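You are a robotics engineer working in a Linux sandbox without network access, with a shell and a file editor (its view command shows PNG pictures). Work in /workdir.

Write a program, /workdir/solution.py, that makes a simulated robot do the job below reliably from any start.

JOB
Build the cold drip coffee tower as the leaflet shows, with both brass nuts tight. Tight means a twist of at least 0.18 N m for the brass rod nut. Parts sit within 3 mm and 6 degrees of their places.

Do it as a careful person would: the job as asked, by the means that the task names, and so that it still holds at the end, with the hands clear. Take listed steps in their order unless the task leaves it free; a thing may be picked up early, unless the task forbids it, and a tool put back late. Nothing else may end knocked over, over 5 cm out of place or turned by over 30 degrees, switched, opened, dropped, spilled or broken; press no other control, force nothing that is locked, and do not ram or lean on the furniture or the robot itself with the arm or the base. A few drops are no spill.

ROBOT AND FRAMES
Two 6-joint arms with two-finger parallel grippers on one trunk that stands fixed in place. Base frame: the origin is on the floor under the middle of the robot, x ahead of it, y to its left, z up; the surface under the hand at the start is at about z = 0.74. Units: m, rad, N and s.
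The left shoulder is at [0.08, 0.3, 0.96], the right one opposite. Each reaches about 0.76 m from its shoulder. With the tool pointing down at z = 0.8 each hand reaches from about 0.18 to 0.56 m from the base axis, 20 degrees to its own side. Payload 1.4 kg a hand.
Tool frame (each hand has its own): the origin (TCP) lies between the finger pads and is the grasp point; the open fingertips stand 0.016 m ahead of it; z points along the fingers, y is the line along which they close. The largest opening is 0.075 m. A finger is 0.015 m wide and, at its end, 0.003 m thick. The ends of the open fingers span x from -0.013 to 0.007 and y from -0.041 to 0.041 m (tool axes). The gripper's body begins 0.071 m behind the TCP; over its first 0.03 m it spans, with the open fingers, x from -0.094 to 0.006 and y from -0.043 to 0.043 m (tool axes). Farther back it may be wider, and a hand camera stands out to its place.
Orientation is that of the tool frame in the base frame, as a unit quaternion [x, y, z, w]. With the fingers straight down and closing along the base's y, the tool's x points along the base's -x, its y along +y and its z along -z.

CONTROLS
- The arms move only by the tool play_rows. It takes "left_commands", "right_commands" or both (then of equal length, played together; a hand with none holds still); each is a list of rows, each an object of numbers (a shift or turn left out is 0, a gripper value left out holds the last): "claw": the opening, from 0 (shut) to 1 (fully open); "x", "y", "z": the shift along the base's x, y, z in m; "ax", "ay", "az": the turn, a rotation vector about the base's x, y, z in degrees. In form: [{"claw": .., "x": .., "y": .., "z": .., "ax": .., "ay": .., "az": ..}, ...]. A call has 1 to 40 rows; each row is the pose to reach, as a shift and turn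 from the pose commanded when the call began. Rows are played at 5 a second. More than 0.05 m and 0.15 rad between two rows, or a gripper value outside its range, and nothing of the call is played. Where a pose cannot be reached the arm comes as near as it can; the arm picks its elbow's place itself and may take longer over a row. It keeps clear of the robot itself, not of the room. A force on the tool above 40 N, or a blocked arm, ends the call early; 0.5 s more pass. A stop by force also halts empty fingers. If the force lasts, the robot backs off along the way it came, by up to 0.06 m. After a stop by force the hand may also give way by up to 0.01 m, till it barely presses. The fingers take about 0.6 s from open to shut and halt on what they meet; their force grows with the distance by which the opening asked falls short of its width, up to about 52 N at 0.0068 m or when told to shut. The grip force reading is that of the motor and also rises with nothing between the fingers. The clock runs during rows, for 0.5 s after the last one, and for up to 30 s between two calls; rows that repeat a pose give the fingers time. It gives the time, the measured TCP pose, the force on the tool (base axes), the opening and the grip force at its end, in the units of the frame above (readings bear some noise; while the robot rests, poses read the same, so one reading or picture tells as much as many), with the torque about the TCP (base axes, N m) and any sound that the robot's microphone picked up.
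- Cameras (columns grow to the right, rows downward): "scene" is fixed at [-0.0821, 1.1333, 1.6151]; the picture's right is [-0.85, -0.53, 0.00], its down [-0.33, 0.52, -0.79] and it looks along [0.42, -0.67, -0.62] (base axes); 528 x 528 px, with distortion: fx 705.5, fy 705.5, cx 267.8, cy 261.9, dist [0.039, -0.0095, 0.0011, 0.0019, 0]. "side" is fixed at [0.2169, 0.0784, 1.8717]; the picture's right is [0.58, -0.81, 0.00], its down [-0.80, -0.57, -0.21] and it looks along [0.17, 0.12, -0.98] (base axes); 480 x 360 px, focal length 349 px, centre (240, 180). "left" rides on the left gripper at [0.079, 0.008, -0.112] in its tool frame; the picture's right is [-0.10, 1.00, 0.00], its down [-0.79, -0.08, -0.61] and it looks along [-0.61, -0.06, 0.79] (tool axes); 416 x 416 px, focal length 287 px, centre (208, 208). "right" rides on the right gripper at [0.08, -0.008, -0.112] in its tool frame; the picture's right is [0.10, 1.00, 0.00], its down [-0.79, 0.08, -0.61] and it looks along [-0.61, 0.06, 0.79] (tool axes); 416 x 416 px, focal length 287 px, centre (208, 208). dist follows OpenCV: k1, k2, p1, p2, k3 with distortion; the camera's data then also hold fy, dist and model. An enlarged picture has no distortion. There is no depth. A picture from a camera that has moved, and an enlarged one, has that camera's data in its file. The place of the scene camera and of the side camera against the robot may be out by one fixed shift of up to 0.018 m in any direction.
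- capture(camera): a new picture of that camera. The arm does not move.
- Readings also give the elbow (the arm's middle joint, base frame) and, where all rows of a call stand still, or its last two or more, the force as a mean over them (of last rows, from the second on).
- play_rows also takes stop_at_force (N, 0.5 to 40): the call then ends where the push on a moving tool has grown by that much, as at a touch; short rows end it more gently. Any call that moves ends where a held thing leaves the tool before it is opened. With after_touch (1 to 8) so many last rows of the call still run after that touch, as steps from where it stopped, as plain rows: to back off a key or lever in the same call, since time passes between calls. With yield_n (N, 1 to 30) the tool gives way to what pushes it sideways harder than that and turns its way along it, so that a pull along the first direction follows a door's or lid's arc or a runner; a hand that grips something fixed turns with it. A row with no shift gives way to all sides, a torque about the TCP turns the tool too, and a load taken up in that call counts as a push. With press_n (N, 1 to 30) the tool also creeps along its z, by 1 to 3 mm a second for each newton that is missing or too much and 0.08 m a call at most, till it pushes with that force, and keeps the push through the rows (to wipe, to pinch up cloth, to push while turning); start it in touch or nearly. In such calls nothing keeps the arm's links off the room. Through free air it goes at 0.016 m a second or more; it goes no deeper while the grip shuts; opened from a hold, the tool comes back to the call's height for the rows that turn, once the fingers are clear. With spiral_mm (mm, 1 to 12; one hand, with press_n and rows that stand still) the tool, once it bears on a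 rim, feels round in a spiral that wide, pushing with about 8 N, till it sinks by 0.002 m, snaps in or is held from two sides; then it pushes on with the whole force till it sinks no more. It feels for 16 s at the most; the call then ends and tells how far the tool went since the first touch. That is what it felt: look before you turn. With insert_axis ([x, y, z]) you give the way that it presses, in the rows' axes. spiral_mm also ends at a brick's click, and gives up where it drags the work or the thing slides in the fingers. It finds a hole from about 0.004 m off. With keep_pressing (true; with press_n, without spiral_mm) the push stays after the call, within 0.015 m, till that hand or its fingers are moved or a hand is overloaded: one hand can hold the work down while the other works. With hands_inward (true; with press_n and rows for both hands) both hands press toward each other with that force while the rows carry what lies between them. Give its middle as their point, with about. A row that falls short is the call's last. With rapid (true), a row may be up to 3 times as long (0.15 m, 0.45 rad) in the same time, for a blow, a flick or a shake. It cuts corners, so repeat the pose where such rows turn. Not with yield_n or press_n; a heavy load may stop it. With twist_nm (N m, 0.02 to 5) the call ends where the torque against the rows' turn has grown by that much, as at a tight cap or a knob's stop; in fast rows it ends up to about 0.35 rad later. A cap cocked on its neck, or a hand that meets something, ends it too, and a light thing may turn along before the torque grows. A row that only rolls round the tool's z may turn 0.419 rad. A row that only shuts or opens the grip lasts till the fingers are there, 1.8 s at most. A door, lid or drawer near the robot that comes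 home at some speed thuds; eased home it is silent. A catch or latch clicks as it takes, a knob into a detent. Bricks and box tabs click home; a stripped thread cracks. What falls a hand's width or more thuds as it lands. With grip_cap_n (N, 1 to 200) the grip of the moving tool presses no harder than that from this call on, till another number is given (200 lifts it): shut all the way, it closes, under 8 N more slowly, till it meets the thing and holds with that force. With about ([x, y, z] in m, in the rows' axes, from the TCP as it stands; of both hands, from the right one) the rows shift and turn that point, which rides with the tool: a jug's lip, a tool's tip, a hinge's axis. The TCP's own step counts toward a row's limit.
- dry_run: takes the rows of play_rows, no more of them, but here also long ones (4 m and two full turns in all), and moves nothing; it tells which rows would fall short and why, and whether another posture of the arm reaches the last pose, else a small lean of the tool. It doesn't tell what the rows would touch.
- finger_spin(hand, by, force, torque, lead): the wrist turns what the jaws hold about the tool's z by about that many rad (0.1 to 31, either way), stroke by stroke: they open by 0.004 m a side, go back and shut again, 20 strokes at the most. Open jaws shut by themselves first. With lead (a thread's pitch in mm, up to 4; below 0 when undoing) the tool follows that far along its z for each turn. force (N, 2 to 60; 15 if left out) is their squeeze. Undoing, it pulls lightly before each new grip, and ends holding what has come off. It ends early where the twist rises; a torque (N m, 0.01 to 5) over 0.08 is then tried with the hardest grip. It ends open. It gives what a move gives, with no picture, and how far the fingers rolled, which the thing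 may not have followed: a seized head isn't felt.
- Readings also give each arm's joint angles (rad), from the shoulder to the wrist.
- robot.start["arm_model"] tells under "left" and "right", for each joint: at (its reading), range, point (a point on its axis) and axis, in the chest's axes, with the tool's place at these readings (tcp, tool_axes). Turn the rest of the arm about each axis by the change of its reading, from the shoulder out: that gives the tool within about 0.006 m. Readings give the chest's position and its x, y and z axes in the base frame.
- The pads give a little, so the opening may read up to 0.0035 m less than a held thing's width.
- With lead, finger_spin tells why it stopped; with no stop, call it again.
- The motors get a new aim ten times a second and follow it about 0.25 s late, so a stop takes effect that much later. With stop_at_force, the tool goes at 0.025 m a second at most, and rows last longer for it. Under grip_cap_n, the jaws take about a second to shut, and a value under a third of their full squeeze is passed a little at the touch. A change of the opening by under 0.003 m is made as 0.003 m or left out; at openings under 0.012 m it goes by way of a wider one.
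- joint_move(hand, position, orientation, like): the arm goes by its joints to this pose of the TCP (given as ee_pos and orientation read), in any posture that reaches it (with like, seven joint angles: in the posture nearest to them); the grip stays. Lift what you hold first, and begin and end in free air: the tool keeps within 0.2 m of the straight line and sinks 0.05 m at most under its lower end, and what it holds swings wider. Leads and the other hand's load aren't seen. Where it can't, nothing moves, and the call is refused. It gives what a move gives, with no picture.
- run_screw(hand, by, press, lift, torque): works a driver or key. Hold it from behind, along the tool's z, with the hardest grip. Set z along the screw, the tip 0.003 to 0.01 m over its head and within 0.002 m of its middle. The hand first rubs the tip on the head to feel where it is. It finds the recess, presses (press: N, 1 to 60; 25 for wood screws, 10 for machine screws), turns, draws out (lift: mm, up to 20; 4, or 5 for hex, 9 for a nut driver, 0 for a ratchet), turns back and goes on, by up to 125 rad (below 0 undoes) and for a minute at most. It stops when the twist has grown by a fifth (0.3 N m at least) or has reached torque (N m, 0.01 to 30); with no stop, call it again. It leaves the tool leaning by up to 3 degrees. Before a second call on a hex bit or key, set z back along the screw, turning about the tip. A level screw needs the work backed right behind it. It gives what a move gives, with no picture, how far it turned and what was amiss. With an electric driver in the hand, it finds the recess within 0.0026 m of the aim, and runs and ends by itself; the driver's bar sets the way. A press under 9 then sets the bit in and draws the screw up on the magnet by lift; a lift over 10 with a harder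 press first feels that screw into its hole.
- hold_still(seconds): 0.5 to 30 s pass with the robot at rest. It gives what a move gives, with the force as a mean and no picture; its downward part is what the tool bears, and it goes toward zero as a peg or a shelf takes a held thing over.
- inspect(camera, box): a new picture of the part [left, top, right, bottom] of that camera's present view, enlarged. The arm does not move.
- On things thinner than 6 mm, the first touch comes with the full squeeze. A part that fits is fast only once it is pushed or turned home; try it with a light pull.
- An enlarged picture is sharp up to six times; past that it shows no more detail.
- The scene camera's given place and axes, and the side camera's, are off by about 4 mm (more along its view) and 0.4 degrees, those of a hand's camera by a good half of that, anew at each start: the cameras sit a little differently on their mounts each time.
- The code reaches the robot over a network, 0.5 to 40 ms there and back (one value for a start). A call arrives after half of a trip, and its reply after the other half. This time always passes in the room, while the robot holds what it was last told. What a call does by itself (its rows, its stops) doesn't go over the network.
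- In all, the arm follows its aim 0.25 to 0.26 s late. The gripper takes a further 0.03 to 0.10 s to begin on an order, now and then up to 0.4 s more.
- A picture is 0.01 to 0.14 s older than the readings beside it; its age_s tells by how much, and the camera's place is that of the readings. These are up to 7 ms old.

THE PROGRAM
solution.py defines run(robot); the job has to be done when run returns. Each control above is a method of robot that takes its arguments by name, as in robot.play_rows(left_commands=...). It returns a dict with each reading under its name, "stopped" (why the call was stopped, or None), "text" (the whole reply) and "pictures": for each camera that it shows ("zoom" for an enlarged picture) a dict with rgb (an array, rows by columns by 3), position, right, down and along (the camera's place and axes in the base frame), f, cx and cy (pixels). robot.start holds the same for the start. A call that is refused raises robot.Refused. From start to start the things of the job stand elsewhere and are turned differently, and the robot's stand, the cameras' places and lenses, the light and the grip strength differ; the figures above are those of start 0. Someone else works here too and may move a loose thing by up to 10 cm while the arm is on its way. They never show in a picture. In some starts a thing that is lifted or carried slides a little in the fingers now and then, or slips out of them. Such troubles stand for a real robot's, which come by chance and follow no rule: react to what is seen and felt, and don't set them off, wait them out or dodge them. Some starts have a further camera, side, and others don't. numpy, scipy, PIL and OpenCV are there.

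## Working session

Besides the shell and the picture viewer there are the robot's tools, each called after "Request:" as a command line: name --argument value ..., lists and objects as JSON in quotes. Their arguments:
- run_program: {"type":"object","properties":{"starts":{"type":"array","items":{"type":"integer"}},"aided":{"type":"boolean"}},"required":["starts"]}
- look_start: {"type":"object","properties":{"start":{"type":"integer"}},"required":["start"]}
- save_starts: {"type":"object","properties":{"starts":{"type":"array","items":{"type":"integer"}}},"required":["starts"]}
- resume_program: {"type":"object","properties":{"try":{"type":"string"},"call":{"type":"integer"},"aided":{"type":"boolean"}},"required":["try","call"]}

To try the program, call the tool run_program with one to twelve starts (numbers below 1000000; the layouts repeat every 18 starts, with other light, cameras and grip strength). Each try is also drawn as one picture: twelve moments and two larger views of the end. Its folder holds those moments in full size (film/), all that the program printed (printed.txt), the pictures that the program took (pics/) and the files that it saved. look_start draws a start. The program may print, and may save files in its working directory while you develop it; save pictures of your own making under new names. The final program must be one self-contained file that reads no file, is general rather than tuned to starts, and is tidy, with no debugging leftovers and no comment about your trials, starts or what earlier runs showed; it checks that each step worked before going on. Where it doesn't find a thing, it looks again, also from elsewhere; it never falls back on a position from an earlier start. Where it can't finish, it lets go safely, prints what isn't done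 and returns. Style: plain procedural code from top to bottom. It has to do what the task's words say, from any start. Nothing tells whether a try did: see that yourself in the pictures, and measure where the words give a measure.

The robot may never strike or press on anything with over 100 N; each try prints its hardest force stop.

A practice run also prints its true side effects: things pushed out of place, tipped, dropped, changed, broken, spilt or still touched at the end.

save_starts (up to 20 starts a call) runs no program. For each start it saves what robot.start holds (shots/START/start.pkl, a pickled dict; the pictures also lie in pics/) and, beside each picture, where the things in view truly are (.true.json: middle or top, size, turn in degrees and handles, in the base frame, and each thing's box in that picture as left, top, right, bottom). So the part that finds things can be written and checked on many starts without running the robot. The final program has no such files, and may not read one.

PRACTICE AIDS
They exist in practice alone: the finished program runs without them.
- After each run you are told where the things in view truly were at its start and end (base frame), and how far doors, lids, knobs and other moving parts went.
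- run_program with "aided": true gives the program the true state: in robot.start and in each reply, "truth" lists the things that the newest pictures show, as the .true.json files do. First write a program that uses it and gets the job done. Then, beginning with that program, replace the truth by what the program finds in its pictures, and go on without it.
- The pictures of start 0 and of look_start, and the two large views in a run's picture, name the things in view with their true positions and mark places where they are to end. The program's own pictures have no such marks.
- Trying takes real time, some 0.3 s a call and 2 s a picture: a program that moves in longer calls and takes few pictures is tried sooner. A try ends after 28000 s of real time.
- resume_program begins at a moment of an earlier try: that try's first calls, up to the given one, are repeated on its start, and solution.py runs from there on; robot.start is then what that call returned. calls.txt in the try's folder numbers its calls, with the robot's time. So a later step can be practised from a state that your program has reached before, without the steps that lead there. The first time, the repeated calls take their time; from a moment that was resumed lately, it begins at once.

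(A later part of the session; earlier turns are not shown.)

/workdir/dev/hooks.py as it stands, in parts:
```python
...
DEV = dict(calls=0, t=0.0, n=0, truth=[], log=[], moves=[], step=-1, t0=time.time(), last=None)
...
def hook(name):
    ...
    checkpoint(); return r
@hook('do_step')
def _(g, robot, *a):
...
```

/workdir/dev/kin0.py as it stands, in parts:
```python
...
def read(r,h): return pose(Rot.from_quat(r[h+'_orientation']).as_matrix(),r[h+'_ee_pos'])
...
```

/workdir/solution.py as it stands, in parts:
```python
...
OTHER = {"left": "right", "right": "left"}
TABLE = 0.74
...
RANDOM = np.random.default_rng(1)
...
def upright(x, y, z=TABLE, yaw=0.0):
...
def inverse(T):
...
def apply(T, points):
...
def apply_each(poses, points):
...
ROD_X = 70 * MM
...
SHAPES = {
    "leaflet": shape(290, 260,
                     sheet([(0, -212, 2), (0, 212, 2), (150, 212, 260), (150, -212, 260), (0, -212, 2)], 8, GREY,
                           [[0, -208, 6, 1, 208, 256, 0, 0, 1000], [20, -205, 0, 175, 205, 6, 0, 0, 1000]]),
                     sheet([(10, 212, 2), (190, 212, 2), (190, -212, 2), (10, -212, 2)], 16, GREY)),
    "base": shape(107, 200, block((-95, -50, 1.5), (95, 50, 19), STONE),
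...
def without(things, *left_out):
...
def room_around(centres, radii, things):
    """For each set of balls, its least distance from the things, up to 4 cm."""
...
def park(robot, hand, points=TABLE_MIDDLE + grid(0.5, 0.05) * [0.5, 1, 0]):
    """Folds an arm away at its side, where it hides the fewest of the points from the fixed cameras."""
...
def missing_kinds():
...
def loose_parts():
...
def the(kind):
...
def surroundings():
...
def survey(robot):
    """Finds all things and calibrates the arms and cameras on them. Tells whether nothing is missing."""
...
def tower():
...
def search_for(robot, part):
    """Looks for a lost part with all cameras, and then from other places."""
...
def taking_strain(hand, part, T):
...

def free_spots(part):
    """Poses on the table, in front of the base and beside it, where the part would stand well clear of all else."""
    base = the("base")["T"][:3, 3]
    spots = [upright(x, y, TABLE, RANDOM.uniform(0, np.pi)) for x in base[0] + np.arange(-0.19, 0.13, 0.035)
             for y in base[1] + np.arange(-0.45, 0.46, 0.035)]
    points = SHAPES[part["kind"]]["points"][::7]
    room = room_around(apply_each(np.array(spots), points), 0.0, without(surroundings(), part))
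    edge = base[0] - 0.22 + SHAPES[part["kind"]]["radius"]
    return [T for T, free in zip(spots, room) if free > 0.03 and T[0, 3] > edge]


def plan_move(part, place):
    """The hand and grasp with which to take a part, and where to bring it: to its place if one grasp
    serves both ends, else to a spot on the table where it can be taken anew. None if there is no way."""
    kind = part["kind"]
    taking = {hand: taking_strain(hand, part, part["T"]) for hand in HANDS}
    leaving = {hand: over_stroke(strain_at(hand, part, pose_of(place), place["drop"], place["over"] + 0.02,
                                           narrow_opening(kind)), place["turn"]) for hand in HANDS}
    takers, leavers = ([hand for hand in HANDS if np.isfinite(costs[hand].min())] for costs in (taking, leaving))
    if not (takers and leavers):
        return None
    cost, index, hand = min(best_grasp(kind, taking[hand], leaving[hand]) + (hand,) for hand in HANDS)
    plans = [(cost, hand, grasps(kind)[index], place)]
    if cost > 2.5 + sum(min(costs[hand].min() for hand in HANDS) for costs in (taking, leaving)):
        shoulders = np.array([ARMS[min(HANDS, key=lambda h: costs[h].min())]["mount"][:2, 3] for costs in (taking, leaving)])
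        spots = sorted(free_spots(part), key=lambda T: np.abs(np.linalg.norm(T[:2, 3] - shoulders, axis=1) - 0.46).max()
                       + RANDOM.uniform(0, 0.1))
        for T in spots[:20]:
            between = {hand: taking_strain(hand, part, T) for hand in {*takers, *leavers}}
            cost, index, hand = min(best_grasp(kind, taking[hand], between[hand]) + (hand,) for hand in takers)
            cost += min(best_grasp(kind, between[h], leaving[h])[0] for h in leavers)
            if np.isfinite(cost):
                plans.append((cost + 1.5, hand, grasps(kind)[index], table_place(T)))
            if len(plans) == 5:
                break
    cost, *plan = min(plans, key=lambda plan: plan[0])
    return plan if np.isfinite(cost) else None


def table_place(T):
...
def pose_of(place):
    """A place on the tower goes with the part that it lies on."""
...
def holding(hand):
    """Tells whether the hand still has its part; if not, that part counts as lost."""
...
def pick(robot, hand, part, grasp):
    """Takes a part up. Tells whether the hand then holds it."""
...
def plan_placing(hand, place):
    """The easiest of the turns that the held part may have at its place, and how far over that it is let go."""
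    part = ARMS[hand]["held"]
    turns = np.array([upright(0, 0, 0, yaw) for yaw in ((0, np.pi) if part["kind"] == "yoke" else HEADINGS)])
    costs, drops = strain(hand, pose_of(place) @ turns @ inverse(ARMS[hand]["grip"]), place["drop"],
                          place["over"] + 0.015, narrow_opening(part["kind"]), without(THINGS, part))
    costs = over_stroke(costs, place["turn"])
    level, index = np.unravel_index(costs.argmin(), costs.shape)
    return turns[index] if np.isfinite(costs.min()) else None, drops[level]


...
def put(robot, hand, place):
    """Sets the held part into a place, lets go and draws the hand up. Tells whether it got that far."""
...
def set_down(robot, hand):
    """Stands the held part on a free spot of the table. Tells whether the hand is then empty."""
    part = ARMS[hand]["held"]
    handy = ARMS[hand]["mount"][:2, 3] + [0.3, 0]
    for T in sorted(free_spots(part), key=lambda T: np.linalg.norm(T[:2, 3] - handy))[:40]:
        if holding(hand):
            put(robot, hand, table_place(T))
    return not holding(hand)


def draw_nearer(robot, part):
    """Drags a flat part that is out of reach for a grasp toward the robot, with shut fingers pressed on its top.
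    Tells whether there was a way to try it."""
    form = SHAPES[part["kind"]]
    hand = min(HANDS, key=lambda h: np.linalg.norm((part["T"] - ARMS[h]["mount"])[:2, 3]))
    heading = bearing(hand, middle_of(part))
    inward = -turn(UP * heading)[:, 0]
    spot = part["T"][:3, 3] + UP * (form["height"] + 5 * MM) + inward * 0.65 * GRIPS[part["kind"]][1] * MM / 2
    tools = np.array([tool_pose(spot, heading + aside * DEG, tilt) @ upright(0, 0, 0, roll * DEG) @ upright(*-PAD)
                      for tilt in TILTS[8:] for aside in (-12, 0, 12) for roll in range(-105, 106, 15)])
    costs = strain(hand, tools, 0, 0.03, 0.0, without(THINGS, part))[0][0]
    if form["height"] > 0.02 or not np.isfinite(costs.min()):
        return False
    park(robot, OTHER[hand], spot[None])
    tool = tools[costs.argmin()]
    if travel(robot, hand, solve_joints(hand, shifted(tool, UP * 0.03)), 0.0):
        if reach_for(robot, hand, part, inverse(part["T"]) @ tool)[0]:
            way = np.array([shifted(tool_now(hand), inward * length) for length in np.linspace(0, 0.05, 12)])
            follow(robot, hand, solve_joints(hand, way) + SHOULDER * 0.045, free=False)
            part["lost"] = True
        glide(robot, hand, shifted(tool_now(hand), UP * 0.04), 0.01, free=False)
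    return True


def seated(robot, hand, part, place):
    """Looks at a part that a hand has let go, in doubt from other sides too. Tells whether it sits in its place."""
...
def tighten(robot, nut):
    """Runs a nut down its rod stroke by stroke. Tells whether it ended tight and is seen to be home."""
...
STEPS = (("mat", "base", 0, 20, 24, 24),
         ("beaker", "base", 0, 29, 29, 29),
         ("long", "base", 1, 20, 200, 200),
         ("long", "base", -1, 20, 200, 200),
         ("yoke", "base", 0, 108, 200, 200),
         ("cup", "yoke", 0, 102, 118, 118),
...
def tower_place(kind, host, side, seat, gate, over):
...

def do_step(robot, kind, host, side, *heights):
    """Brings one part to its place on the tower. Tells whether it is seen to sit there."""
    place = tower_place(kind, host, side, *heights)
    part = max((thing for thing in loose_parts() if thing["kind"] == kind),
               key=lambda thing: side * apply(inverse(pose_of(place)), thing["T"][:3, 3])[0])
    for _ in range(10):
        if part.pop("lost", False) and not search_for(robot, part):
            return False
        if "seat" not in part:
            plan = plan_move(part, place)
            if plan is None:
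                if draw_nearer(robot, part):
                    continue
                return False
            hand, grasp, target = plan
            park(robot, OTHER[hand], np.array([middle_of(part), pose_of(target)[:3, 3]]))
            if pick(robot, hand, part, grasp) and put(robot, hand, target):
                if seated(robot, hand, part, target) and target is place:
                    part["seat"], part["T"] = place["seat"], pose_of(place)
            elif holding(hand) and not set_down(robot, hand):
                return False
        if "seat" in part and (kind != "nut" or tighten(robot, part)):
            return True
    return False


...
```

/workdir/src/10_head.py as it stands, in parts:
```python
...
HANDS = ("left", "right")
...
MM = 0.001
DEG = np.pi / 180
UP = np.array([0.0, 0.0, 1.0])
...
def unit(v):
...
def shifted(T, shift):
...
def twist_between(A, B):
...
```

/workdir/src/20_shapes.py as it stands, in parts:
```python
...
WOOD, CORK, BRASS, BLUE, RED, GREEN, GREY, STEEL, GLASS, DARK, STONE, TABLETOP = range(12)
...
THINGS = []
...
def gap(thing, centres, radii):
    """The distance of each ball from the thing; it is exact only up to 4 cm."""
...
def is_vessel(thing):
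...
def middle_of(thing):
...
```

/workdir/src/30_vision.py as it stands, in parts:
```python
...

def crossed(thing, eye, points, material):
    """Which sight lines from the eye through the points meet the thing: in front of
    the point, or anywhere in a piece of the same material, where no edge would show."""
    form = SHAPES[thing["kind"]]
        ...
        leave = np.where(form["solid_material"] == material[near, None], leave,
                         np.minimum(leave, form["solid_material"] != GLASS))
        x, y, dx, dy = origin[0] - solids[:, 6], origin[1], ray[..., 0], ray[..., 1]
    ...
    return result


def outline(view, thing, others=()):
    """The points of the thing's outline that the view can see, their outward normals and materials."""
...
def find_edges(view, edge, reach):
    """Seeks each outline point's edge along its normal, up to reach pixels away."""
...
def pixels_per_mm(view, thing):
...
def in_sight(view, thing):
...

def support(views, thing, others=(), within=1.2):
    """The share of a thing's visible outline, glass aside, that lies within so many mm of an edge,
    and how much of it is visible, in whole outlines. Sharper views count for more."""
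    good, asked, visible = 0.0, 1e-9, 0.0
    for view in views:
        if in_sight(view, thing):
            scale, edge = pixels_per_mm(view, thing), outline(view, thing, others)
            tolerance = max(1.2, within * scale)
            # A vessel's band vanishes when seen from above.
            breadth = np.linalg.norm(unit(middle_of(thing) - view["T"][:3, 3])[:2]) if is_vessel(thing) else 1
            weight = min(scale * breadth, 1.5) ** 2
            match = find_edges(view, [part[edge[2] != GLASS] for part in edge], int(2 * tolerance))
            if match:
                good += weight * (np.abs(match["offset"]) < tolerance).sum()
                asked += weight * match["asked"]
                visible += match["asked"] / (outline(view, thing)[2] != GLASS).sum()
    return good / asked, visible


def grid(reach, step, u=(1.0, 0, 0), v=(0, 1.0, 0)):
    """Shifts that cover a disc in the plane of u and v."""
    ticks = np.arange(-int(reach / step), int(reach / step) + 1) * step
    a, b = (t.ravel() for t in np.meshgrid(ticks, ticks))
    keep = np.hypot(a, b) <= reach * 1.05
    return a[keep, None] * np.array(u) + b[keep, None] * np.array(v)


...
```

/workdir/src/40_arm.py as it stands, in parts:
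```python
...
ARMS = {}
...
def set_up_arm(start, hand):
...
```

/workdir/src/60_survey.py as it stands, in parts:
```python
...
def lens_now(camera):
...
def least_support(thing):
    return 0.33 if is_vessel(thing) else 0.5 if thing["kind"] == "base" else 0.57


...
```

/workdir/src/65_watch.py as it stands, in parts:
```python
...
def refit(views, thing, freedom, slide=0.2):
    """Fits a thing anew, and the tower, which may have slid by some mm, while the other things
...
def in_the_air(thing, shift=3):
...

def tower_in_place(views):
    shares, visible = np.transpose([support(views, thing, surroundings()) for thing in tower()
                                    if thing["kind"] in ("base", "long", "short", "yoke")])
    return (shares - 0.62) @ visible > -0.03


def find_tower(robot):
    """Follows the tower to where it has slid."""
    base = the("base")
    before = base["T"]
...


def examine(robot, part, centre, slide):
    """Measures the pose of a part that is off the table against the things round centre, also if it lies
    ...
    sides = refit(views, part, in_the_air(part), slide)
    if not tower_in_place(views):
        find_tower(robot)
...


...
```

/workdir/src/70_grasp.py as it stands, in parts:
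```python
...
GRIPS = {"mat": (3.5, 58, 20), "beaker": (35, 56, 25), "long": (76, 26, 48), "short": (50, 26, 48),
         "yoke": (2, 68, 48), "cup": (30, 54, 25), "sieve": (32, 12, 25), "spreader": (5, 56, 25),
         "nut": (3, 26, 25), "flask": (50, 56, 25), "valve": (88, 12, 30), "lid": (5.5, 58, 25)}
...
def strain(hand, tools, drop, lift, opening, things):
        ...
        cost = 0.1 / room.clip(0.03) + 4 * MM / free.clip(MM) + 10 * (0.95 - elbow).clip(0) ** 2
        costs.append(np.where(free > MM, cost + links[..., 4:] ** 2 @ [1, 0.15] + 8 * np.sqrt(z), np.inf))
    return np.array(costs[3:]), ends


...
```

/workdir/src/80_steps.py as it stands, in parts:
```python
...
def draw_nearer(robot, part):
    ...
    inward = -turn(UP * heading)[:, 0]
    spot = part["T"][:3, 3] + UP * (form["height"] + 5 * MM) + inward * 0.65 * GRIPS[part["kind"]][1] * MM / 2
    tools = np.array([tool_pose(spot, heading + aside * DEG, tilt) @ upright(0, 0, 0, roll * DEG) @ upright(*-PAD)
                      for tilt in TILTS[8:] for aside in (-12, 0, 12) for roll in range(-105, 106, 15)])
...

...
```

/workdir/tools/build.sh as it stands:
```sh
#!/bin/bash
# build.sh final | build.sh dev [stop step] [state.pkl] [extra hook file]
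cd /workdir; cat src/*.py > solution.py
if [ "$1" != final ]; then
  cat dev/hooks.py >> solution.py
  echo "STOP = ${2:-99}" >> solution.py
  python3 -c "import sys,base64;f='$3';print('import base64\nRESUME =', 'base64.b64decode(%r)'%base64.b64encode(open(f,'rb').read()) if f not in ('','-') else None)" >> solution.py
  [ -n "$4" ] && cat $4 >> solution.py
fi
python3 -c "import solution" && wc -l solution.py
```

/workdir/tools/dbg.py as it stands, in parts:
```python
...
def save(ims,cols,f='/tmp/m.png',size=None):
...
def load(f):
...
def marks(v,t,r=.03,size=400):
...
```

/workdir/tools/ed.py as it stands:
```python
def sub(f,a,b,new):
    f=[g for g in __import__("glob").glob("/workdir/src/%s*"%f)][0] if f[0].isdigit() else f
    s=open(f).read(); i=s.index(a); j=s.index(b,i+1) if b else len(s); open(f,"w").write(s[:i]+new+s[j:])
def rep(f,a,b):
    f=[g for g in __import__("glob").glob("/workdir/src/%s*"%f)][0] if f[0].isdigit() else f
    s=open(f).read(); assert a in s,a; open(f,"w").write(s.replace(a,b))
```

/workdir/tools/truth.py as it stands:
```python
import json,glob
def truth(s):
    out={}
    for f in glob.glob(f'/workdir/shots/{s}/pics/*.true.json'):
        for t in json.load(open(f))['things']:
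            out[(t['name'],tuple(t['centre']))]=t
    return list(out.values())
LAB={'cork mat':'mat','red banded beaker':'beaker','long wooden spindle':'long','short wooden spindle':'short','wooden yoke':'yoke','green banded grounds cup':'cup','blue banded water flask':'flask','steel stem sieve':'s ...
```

```bash
cd /workdir && cat > /tmp/e.py <<'E'
exec(open('/workdir/tools/ed.py').read())
rep('70',"+ 8 * np.sqrt(z), np.inf)","+ 4 * np.sqrt(z) + 80 * z, np.inf)")
rep('80','''    spot = part["T"][:3, 3] + UP * (form["height"] + 5 * MM) + inward * 0.65 * GRIPS[part["kind"]][1] * MM / 2
''','''    # Pressed nearer to the edge of its foot than this, the part would tip as it is dragged.
    ahead = form["points"][form["points"][:, 2] == 0, 1].max() - 0.8 * form["height"]
    spot = part["T"][:3, 3] + UP * (form["height"] + 5 * MM) + inward * ahead
''')
E
python3 /tmp/e.py; cat > /tmp/a.py <<'E'
exec(open('/workdir/tools/dbg.py').read())
OUT=pickle.load(open('/workdir/dev/layouts.pkl','rb'))
for s in range(18):
    S=pickle.load(open(f'shots/{s}/start.pkl','rb'))
    for h in HANDS: set_up_arm(S,h)
    r=[(t['kind'],t['T'][:2,3].round(2),round(min(np.linalg.norm((t['T']-ARMS[h]['mount'])[:2,3]) for h in HANDS),3)) for t in OUT[s][:-2]]
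    print(s,[x for x in r if x[2]>.64 or x[2]<.17])
THINGS[:]=OUT[1]
for t in THINGS:
    if t['kind']=='nut': print(t['T'][:2,3],[(o['kind'],round(gap(o,middle_of(t)[None],0)[0],3)) for o in THINGS if gap(o,middle_of(t)[None],0)[0]<.15])
E
python3 /tmp/a.py | sed 's/array//g; s/np.float64//g'
```

```text
0 [('long', ([0.66, 0.53]), (0.641))]
1 [('long', ([ 0.79, -0.53]), (0.761)), ('flask', ([0.69, 0.15]), (0.647))]
2 [('flask', ([0.66, 0.56]), (0.653)), ('spreader', ([ 0.72, -0.17]), (0.67))]
3 [('long', ([ 0.7 , -0.17]), (0.651))]
4 [('flask', ([0.75, 0.31]), (0.686))]
5 []
6 [('short', ([0.72, 0.44]), (0.674))]
7 []
8 []
9 [('lid', ([0.78, 0.22]), (0.724))]
10 [('short', ([0.73, 0.48]), (0.694)), ('flask', ([0.69, 0.4 ]), (0.641))]
11 []
12 [('flask', ([0.7 , 0.22]), (0.644))]
13 [('long', ([ 0.73, -0.38]), (0.678))]
14 []
15 [('mat', ([0.77, 0.4 ]), (0.718)), ('long', ([0.71, 0.18]), (0.661)), ('nut', ([0.72, 0.12]), (0.68))]
16 [('long', ([0.74, 0.22]), (0.689))]
17 [('short', ([0.77, 0.14]), (0.725))]
[ 0.59 -0.09] [('yoke', (0.077)), ('sieve', (0.143)), ('nut', (-0.0)), ('leaflet', (0.061)), ('base', (0.037))]
[0.43 0.  ] [('mat', (0.057)), ('yoke', (0.093)), ('cup', (0.088)), ('nut', (0.0)), ('base', (0.045))]
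```

```bash
cd /workdir && cat > /tmp/e.py <<'E'
exec(open('/workdir/tools/ed.py').read())
sub('70',"def free_spots","def plan_move",'''def free_spots(part, hands):
    """Poses on the table, in front of the base and beside it, where the part would stand well clear of all else;
    those that are handiest for the hands come first."""
    base, form = the("base")["T"][:3, 3], SHAPES[part["kind"]]
    spots = np.array([upright(base[0] + x, base[1] + y, TABLE, RANDOM.uniform(0, np.pi))
                      for x in np.arange(form["radius"] - 0.215, 0.13, 0.035) for y in np.arange(-0.45, 0.46, 0.035)
                      if x < -0.1 or abs(y) > 0.2])
    spots = spots[room_around(apply_each(spots, form["points"][::7]), 0.0, without(surroundings(), part)) > 0.03]
    reaches = np.array([np.linalg.norm((spots - ARMS[hand]["mount"])[:, :2, 3], axis=1) for hand in hands])
    return spots[np.argsort(np.abs(reaches - 0.42).max(0) + RANDOM.uniform(0, 0.1, len(spots)))]


''')
sub('70',"        shoulders = np.array","            between =",'''        for T in free_spots(part, [min(HANDS, key=lambda h: costs[h].min()) for costs in (taking, leaving)])[:20]:
''')
sub('80',"    part = ARMS[hand][\"held\"]\n    handy","        if holding(hand):\n            put",'''    for T in free_spots(ARMS[hand]["held"], [hand])[:40]:
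''')
sub('90',"def do_step",None,'''def bring(robot, part, place):
    """Brings a part to a place, with detours and new tries as needed. Tells whether it is seen to sit there."""
    for _ in range(10):
        if part.pop("lost", False) and not search_for(robot, part):
            return False
        plan = plan_move(part, place)
        if plan is None:
            if draw_nearer(robot, part):
                continue
            return False
        hand, grasp, target = plan
        park(robot, OTHER[hand], np.array([middle_of(part), pose_of(target)[:3, 3]]))
        if pick(robot, hand, part, grasp) and put(robot, hand, target):
            if seated(robot, hand, part, target) and target is place:
                return True
        elif holding(hand) and not set_down(robot, hand):
            return False
    return False


def clear_the_site(robot):
    """Moves parts aside that the growing tower would hem in."""
    base, built = the("base")["T"], []
    for kind, _, side, seat, *_ in STEPS:
        for part in [t for t in loose_parts() if t["kind"] == kind and np.linalg.norm((t["T"] - base)[:2, 3]) < 0.25]:
            THINGS.extend(built)
            later = min(taking_strain(hand, part, part["T"]).min() for hand in HANDS)
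            THINGS[:] = without(THINGS, *built)
            if later > 4:
                now, hand = min((taking_strain(hand, part, part["T"]).min(), hand) for hand in HANDS)
                if now < later - 1:
                    bring(robot, part, table_place(free_spots(part, [hand])[0]))
        built.append({"kind": kind, "T": base @ upright(side * ROD_X, 0, seat * MM)})


def do_step(robot, kind, host, side, *heights):
    """Adds one part to the tower. Tells whether it is seen to sit there, and if it is a nut, whether it is tight."""
    place = tower_place(kind, host, side, *heights)
    part = max((thing for thing in loose_parts() if thing["kind"] == kind),
               key=lambda thing: side * apply(inverse(pose_of(place)), thing["T"][:3, 3])[0])
    for _ in range(4):
        if "seat" not in part:
            if not bring(robot, part, place):
                break
            part["seat"], part["T"] = place["seat"], pose_of(place)
        if kind != "nut" or tighten(robot, part):
            return True
    return False


def run(robot):
    if not survey(robot):
        print("Nothing built. Not found:", ", ".join(missing_kinds()))
        return
    clear_the_site(robot)
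    for number, step in enumerate(STEPS):
        if not do_step(robot, *step):
            print("Not done:", ", ".join(kind for kind, *_ in STEPS[number:]))
            break
    for hand in HANDS:
        park(robot, hand)
''')
rep('80','''    if form["height"] > 0.02 or not np.isfinite(costs.min()):''','''    if form["height"] > 0.02 or np.linalg.norm(spot - ARMS[hand]["mount"][:3, 3]) < 0.65 or not np.isfinite(costs.min()):''')
rep('/workdir/dev/hooks.py',"@hook('do_step')","@hook('clear_the_site')\ndef _(g, robot):\n    if DEV.get('skip', -1) < 0: g(robot)\n@hook('do_step')")
E
python3 /tmp/e.py; tools/build.sh dev; cat tools/surveytest.py | head -30; python3 -m pyflakes solution.py 2>&1 | head -3
```

```text
2129 solution.py
exec(open('/workdir/tools/dbg.py').read())
LAY=pickle.load(open('/workdir/dev/layouts.pkl','rb'))
def check(s):
    tr=LAY[s%18]; A=[];B=[]
    for t in landmarks():
        A.append(t['T'][:2,3]); B.append(min([u['T'][:2,3] for u in tr if u['kind']==t['kind']],key=lambda c:np.linalg.norm(c-t['T'][:2,3])))
    A,B=np.array(A),np.array(B); ok=np.linalg.norm(A-B,axis=1)<.03; X=np.c_[B,np.ones(len(B))]; e=np.linalg.norm(A-X@np.linalg.lstsq(X[ok],A[ok],rcond=None)[0],axis=1)*1e3
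    return 'miss %s bad %s yaw %s'%(missing_kinds(),[(t['kind'],round(float(x),1)) for t,x in zip(landmarks(),e) if x>1.3],[round(float(yaw_of(t['T'])/DEG),1) for t in tower()])
if __name__=='__main__':
  for r in sys.argv[1:]:
    V,D=load('runs/%s/v*_survey.pkl'%r); s=int(r.split('start')[1]); t0=time.time(); print(r,'was',check(s))
    for h in HANDS: calibrate(h,np.zeros(21))
    for v in V: v['T']=camera_basis(v['camera'],v['gears'])[0] if 'gears' in v else twisted(v['T'],np.r_[unit(RANDOM.normal(size=3))*.018,RANDOM.normal(0,.005,3)])
    n=sum('gears' not in v for v in V)+16
    P=piece_together(V[:n]); print('  ',len(P),'of',n,check(s),'%.0fs'%(time.time()-t0),*['%s %.2f'%(t['kind'][:4],x) for t in THINGS for x in [support(P,t,surroundings())[0]] if x<least_support(t)+.15])
python3.13: No module named pyflakes
```

```bash
cd /workdir && cat > /tmp/a.py <<'E'
exec(open('/workdir/tools/dbg.py').read())
for f in ('runs/016_start14/v0137*','runs/016_start11/v0131*','runs/016_start8/v0738*','runs/016_start5/v1045*'):
    V,D=load(f); watch=lambda *a:V; b=the('base'); T0=b['T'].copy(); t0=time.time()
    r=examine(None,D['thing'],None,.6)[1]
    print(r,twist_between(T0,b['T'])[[0,1,5]]/[MM,MM,DEG],support(V,b,surroundings()),(inverse(b['T'])@D['thing']['T'])[:3,3]*1e3,'%.1fs'%(time.time()-t0))
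E
(python3 /tmp/a.py; python3 tools/surveytest.py 016_start6 016_start14 ) > /tmp/p1 2>&1 & python3 tools/surveytest.py 016_start11 011_start10 016_start5 > /tmp/p2 2>&1; wait; cat /tmp/p1 /tmp/p2
```

```text
2 [ 28.01 -12.75  12.13] (np.float64(0.6745886654477149), np.float64(2.660181948414781)) [22.37 -2.77 74.76] 2.6s
2 [ 77.67 -49.1   -6.95] (np.float64(0.3570712136407636), np.float64(1.5792744381142416)) [50.55 12.79 90.73] 1.6s
0 [ 0.01  0.15 -0.  ] (np.float64(0.7401912309314514), np.float64(1.0748157101879272)) [ -1.41   1.12 106.15] 1.0s
2 [ 0.11 -0.01 -0.02] (np.float64(0.7750929368023337), np.float64(0.8655359179031017)) [  2.23   0.99 106.25] 1.0s
016_start6 was miss [] bad [] yaw [89.5]
   18 of 18 miss [] bad [] yaw [89.5] 28s leaf 0.61
016_start14 was miss [] bad [] yaw [89.1]
   18 of 18 miss [] bad [] yaw [88.9] 34s leaf 0.53 spre 0.70
016_start11 was miss [] bad [] yaw [89.2]
   18 of 18 miss [] bad [] yaw [89.2] 24s leaf 0.57 flas 0.39
011_start10 was miss [] bad [] yaw [90.2]
   18 of 18 miss [] bad [] yaw [90.2] 33s beak 0.48 leaf 0.64 spre 0.69
016_start5 was miss [] bad [] yaw [91.1]
   18 of 18 miss ['beaker'] bad [] yaw [91.6] 24s leaf 0.71
```

```bash
cd /workdir && cat > /tmp/a.py <<'E'
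exec(open('/workdir/tools/dbg.py').read())
ims=[]
for f in ('runs/016_start8/v0738*','runs/016_start8/v0661*','runs/016_start5/v0952*'):
    V,D=load(f); t=the('sieve'); t['T']=the('base')['T']@upright(0,0,.1055)
    r=refit(V,t,in_the_air(t)); print(r,support(V,t,surroundings()),[support([v],t,surroundings())[0].round(2) for v in V])
    if not ims: ims=[marks(v,t,.035,330) for v in V[:3]]
V,D=load('runs/016_start5/v*survey*'); t=the('beaker'); print(t['T'][:3,3],support(V,t,surroundings()),support(V[:18],t,surroundings()),[(v['camera'][0],*np.round(support([v],t,surroundings()),1).tolist()) for v in V if in_sight(v,t)])
save(ims,3)
E
python3 /tmp/a.py | sed 's/np.float64//g'
```

```text
1 ((0.5753424657516732), (1.9906156156156154)) [(0.6), (0.47), (0.65)]
0 ((0.2183098591542463), (1.9280365296803654)) [(0.24), (0.17), (0.24)]
0 ((0.1928571428565306), (2.014663524482849)) [(0.23), (0.23), (0.11)]
[0.27 0.21 0.74] ((0.4865059979286037), (8.587837837837839)) ((0.3039485170815147), (6.297297297297297)) [('s', 0.4, 1.0), ('s', 0.0, 1.0), ('l', 0.3, 1.0), ('l', 0.0, 1.0), ('l', 0.0, 1.0), ('r', 0.6, 0.3), ('r', 1.0, 0.0), ('l', 0.0, 1.0), ('l', 0.7, 1.0), ('l', 0.7, 0.3), ('r', 0.0, 0.0), ('r', 0.6, 1.0)]
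```

View /tmp/m.png

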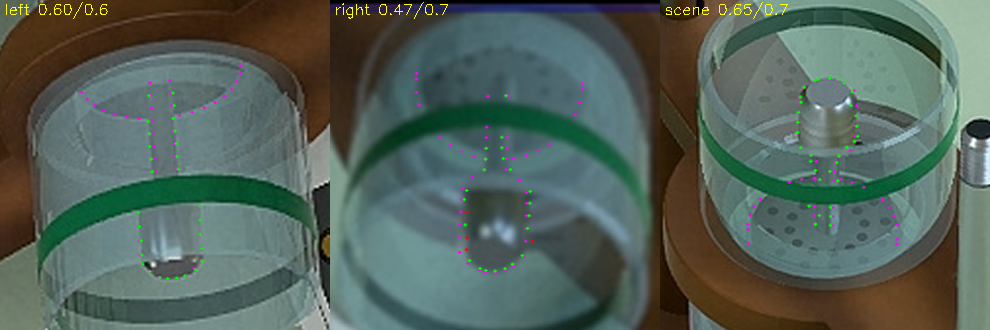

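```bash
cd /workdir && cat > /tmp/a.py <<'E'
exec(open('/workdir/tools/dbg.py').read())
ims=[]
for r,k in (('016_start5','beaker'),('016_start11','flask')):
    V,D=load('runs/%s/v*survey*'%r); t=the(k)
    W=sorted([v for v in V[:18] if in_sight(v,t)],key=lambda v:-pixels_per_mm(v,t)*np.linalg.norm(unit(middle_of(t)-v['T'][:3,3])[:2]))
    ims+=[marks(v,t,.055,300) for v in W[:4]]
save(ims,4)
E
python3 /tmp/a.py | sed 's/np.float64//g'
```

```text
(no output)
```

View /tmp/m.png

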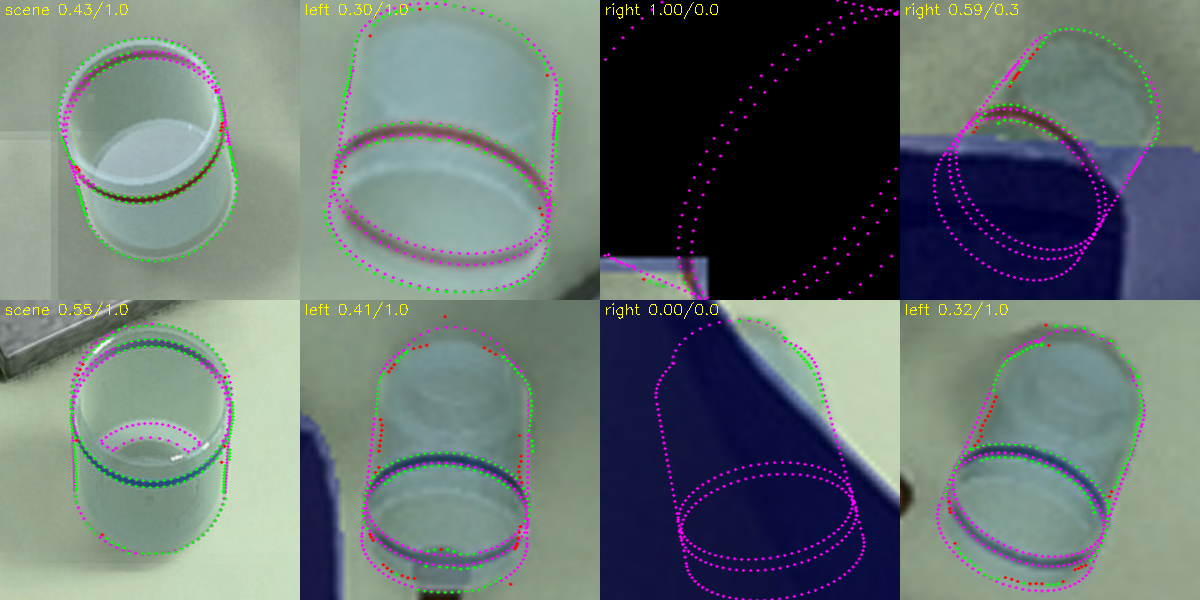

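```bash
cd /workdir && cat > /tmp/e.py <<'E'
exec(open('/workdir/tools/ed.py').read())
rep('30','def crossed(thing, eye, points, material):','def crossed(thing, eye, points, material, see_through=GLASS):')
rep('30','np.minimum(leave, form["solid_material"] != GLASS))','np.minimum(leave, form["solid_material"] != see_through))')
sub('30','def support(','def grid(','''def support(views, thing, others=(), within=1.2):
    """The share of a thing's visible outline, glass aside, that lies within so many mm of an edge, and how much
    of it is visible, in whole outlines. Sharper views count for more, and what is missed behind glass for less."""
    good, asked, visible = 0.0, 1e-9, 0.0
    for view in [view for view in views if in_sight(view, thing)]:
        eye, scale, edge = view["T"][:3, 3], pixels_per_mm(view, thing), outline(view, thing, others)
        tolerance = max(1.5, within * scale)
        # A vessel's band vanishes when seen from above.
        breadth = np.linalg.norm(unit(middle_of(thing) - eye)[:2]) if is_vessel(thing) else 1
        weight = min(scale * breadth, 1.5) ** 2
        veiled = np.zeros(len(edge[0]), bool)
        for vessel in filter(is_vessel, [thing, *others]):
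            veiled |= crossed(vessel, eye, edge[0] + edge[1] * 0.7 * MM, edge[2], None)
        for chosen, blame in ((~veiled, 1.0), (veiled, 0.25)):
            match = find_edges(view, [part[chosen & (edge[2] != GLASS)] for part in edge], int(2 * tolerance))
            if match:
                hits = (np.abs(match["offset"]) < tolerance).sum()
                good += weight * hits
                asked += weight * (hits + blame * (match["asked"] - hits))
                visible += match["asked"] / (outline(view, thing)[2] != GLASS).sum()
    return good / asked, visible


''')
E
python3 /tmp/e.py; cat > /tmp/a.py <<'E'
exec(open('/workdir/tools/dbg.py').read())
if sys.argv[1]=='a':
  for r in sorted(glob.glob('runs/01[16]_start*')):
    V,D=load('%s/v*survey*'%r); V=V[:18]; o=[]
    for k in ('beaker','cup','flask','sieve','spreader','base'):
        t=the(k); u=dict(t,T=shifted(t['T'],[.008,.008,0])); o.append('%s %.2f(%.2f)'%(k[:3],support(V,t,surroundings())[0],support(V,u,without(surroundings(),t))[0]))
    print(r[5:],*o)
else:
  for s in (0,5,8):
    for k in ('beaker','cup','sieve'):
      o=[]
      for f in sorted(glob.glob('runs/016_start%d/v*%s*'%(s,k)))[-6:]:
        V,D=load(f); t=D['thing']; r=refit(V,t,in_the_air(t)); o.append('%d:%.2f'%(r,support(V,t,surroundings())[0]))
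      print(s,k,*o)
  for f in ('runs/016_start8/v0661*','runs/016_start5/v0952*'):
    V,D=load(f); t=the('sieve'); t['T']=the('base')['T']@upright(0,0,.1055)
    r=refit(V,t,in_the_air(t)); print('absent',r,support(V,t,surroundings())[0])
E
python3 /tmp/a.py a > /tmp/p1 2>&1 & python3 /tmp/a.py b; wait; cat /tmp/p1
```

```text
0 beaker 0:0.25 0:0.32 2:0.67 2:0.84 2:0.81 2:0.90
0 cup 2:0.91 2:0.89 2:0.89 2:0.91
0 sieve 1:0.76 2:0.81 2:0.78 2:0.73
5 beaker 1:0.80 2:0.90 2:0.90 2:0.88 2:0.93
5 cup 2:0.87 2:0.80 2:0.81 2:0.87
5 sieve 2:0.92 2:0.84 2:0.84 2:0.88 2:0.88 2:0.87
8 beaker 2:0.91 2:0.92 2:0.92 2:0.92 2:0.94
8 cup 2:0.92 2:0.81 2:0.81 2:0.89
8 sieve 2:0.80 2:0.76 2:0.80 2:0.76 2:0.78 2:0.80
absent 0 0.43356643356373853
absent 0 0.3843416370082446
011_start10 bea 0.69(0.10) cup 0.88(0.30) fla 0.70(0.16) sie 0.82(0.33) spr 0.71(0.26) bas 0.79(0.25)
011_start12 bea 0.77(0.12) cup 0.84(0.24) fla 0.59(0.11) sie 0.76(0.40) spr 0.75(0.28) bas 0.87(0.36)
011_start2 bea 0.80(0.13) cup 0.91(0.26) fla 0.80(0.15) sie 0.86(0.34) spr 0.73(0.39) bas 0.84(0.26)
011_start9 bea 0.68(0.14) cup 0.71(0.16) fla 0.69(0.13) sie 0.84(0.32) spr 0.90(0.19) bas 0.86(0.31)
016_start0 bea 0.77(0.18) cup 0.90(0.22) fla 0.74(0.12) sie 0.76(0.38) spr 0.82(0.24) bas 0.87(0.25)
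016_start11 bea 0.77(0.09) cup 0.86(0.18) fla 0.61(0.12) sie 0.89(0.40) spr 0.84(0.26) bas 0.85(0.35)
016_start14 bea 0.86(0.25) cup 0.91(0.34) fla 0.79(0.19) sie 0.84(0.33) spr 0.70(0.21) bas 0.89(0.27)
016_start5 bea 0.51(0.08) cup 0.82(0.21) fla 0.71(0.04) sie 0.89(0.33) spr 0.80(0.26) bas 0.81(0.30)
016_start6 bea 0.74(0.06) cup 0.82(0.08) fla 0.73(0.17) sie 0.86(0.36) spr 0.81(0.22) bas 0.86(0.34)
016_start8 bea 0.77(0.11) cup 0.89(0.26) fla 0.76(0.18) sie 0.88(0.35) spr 0.76(0.20) bas 0.87(0.34)
```

```bash
cd /workdir && cat > /tmp/e.py <<'E'
exec(open('/workdir/tools/ed.py').read())
rep('60','return 0.33 if is_vessel(thing) else 0.5 if thing["kind"] == "base" else 0.57','return 0.42 if is_vessel(thing) else 0.57')
rep('65','''        find_tower(robot)
        sides = refit(views, part, in_the_air(part), 1.0)
''','''        part["T"] = expected
        find_tower(robot)
        views = [dict(view, T=lens_now(view["camera"])["T"]) for view in views]
        sides = refit(views, part, in_the_air(part), 1.5)
        if not tower_in_place(views, 0.5):
            return views, 0
''')
rep('65','def tower_in_place(views):','def tower_in_place(views, least):')
rep('65','(shares - 0.62)','(shares - least)')
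rep('65','if not tower_in_place(views):','if not tower_in_place(views, 0.65):')
E
python3 /tmp/e.py; tools/build.sh dev
```

```text
2137 solution.py
```

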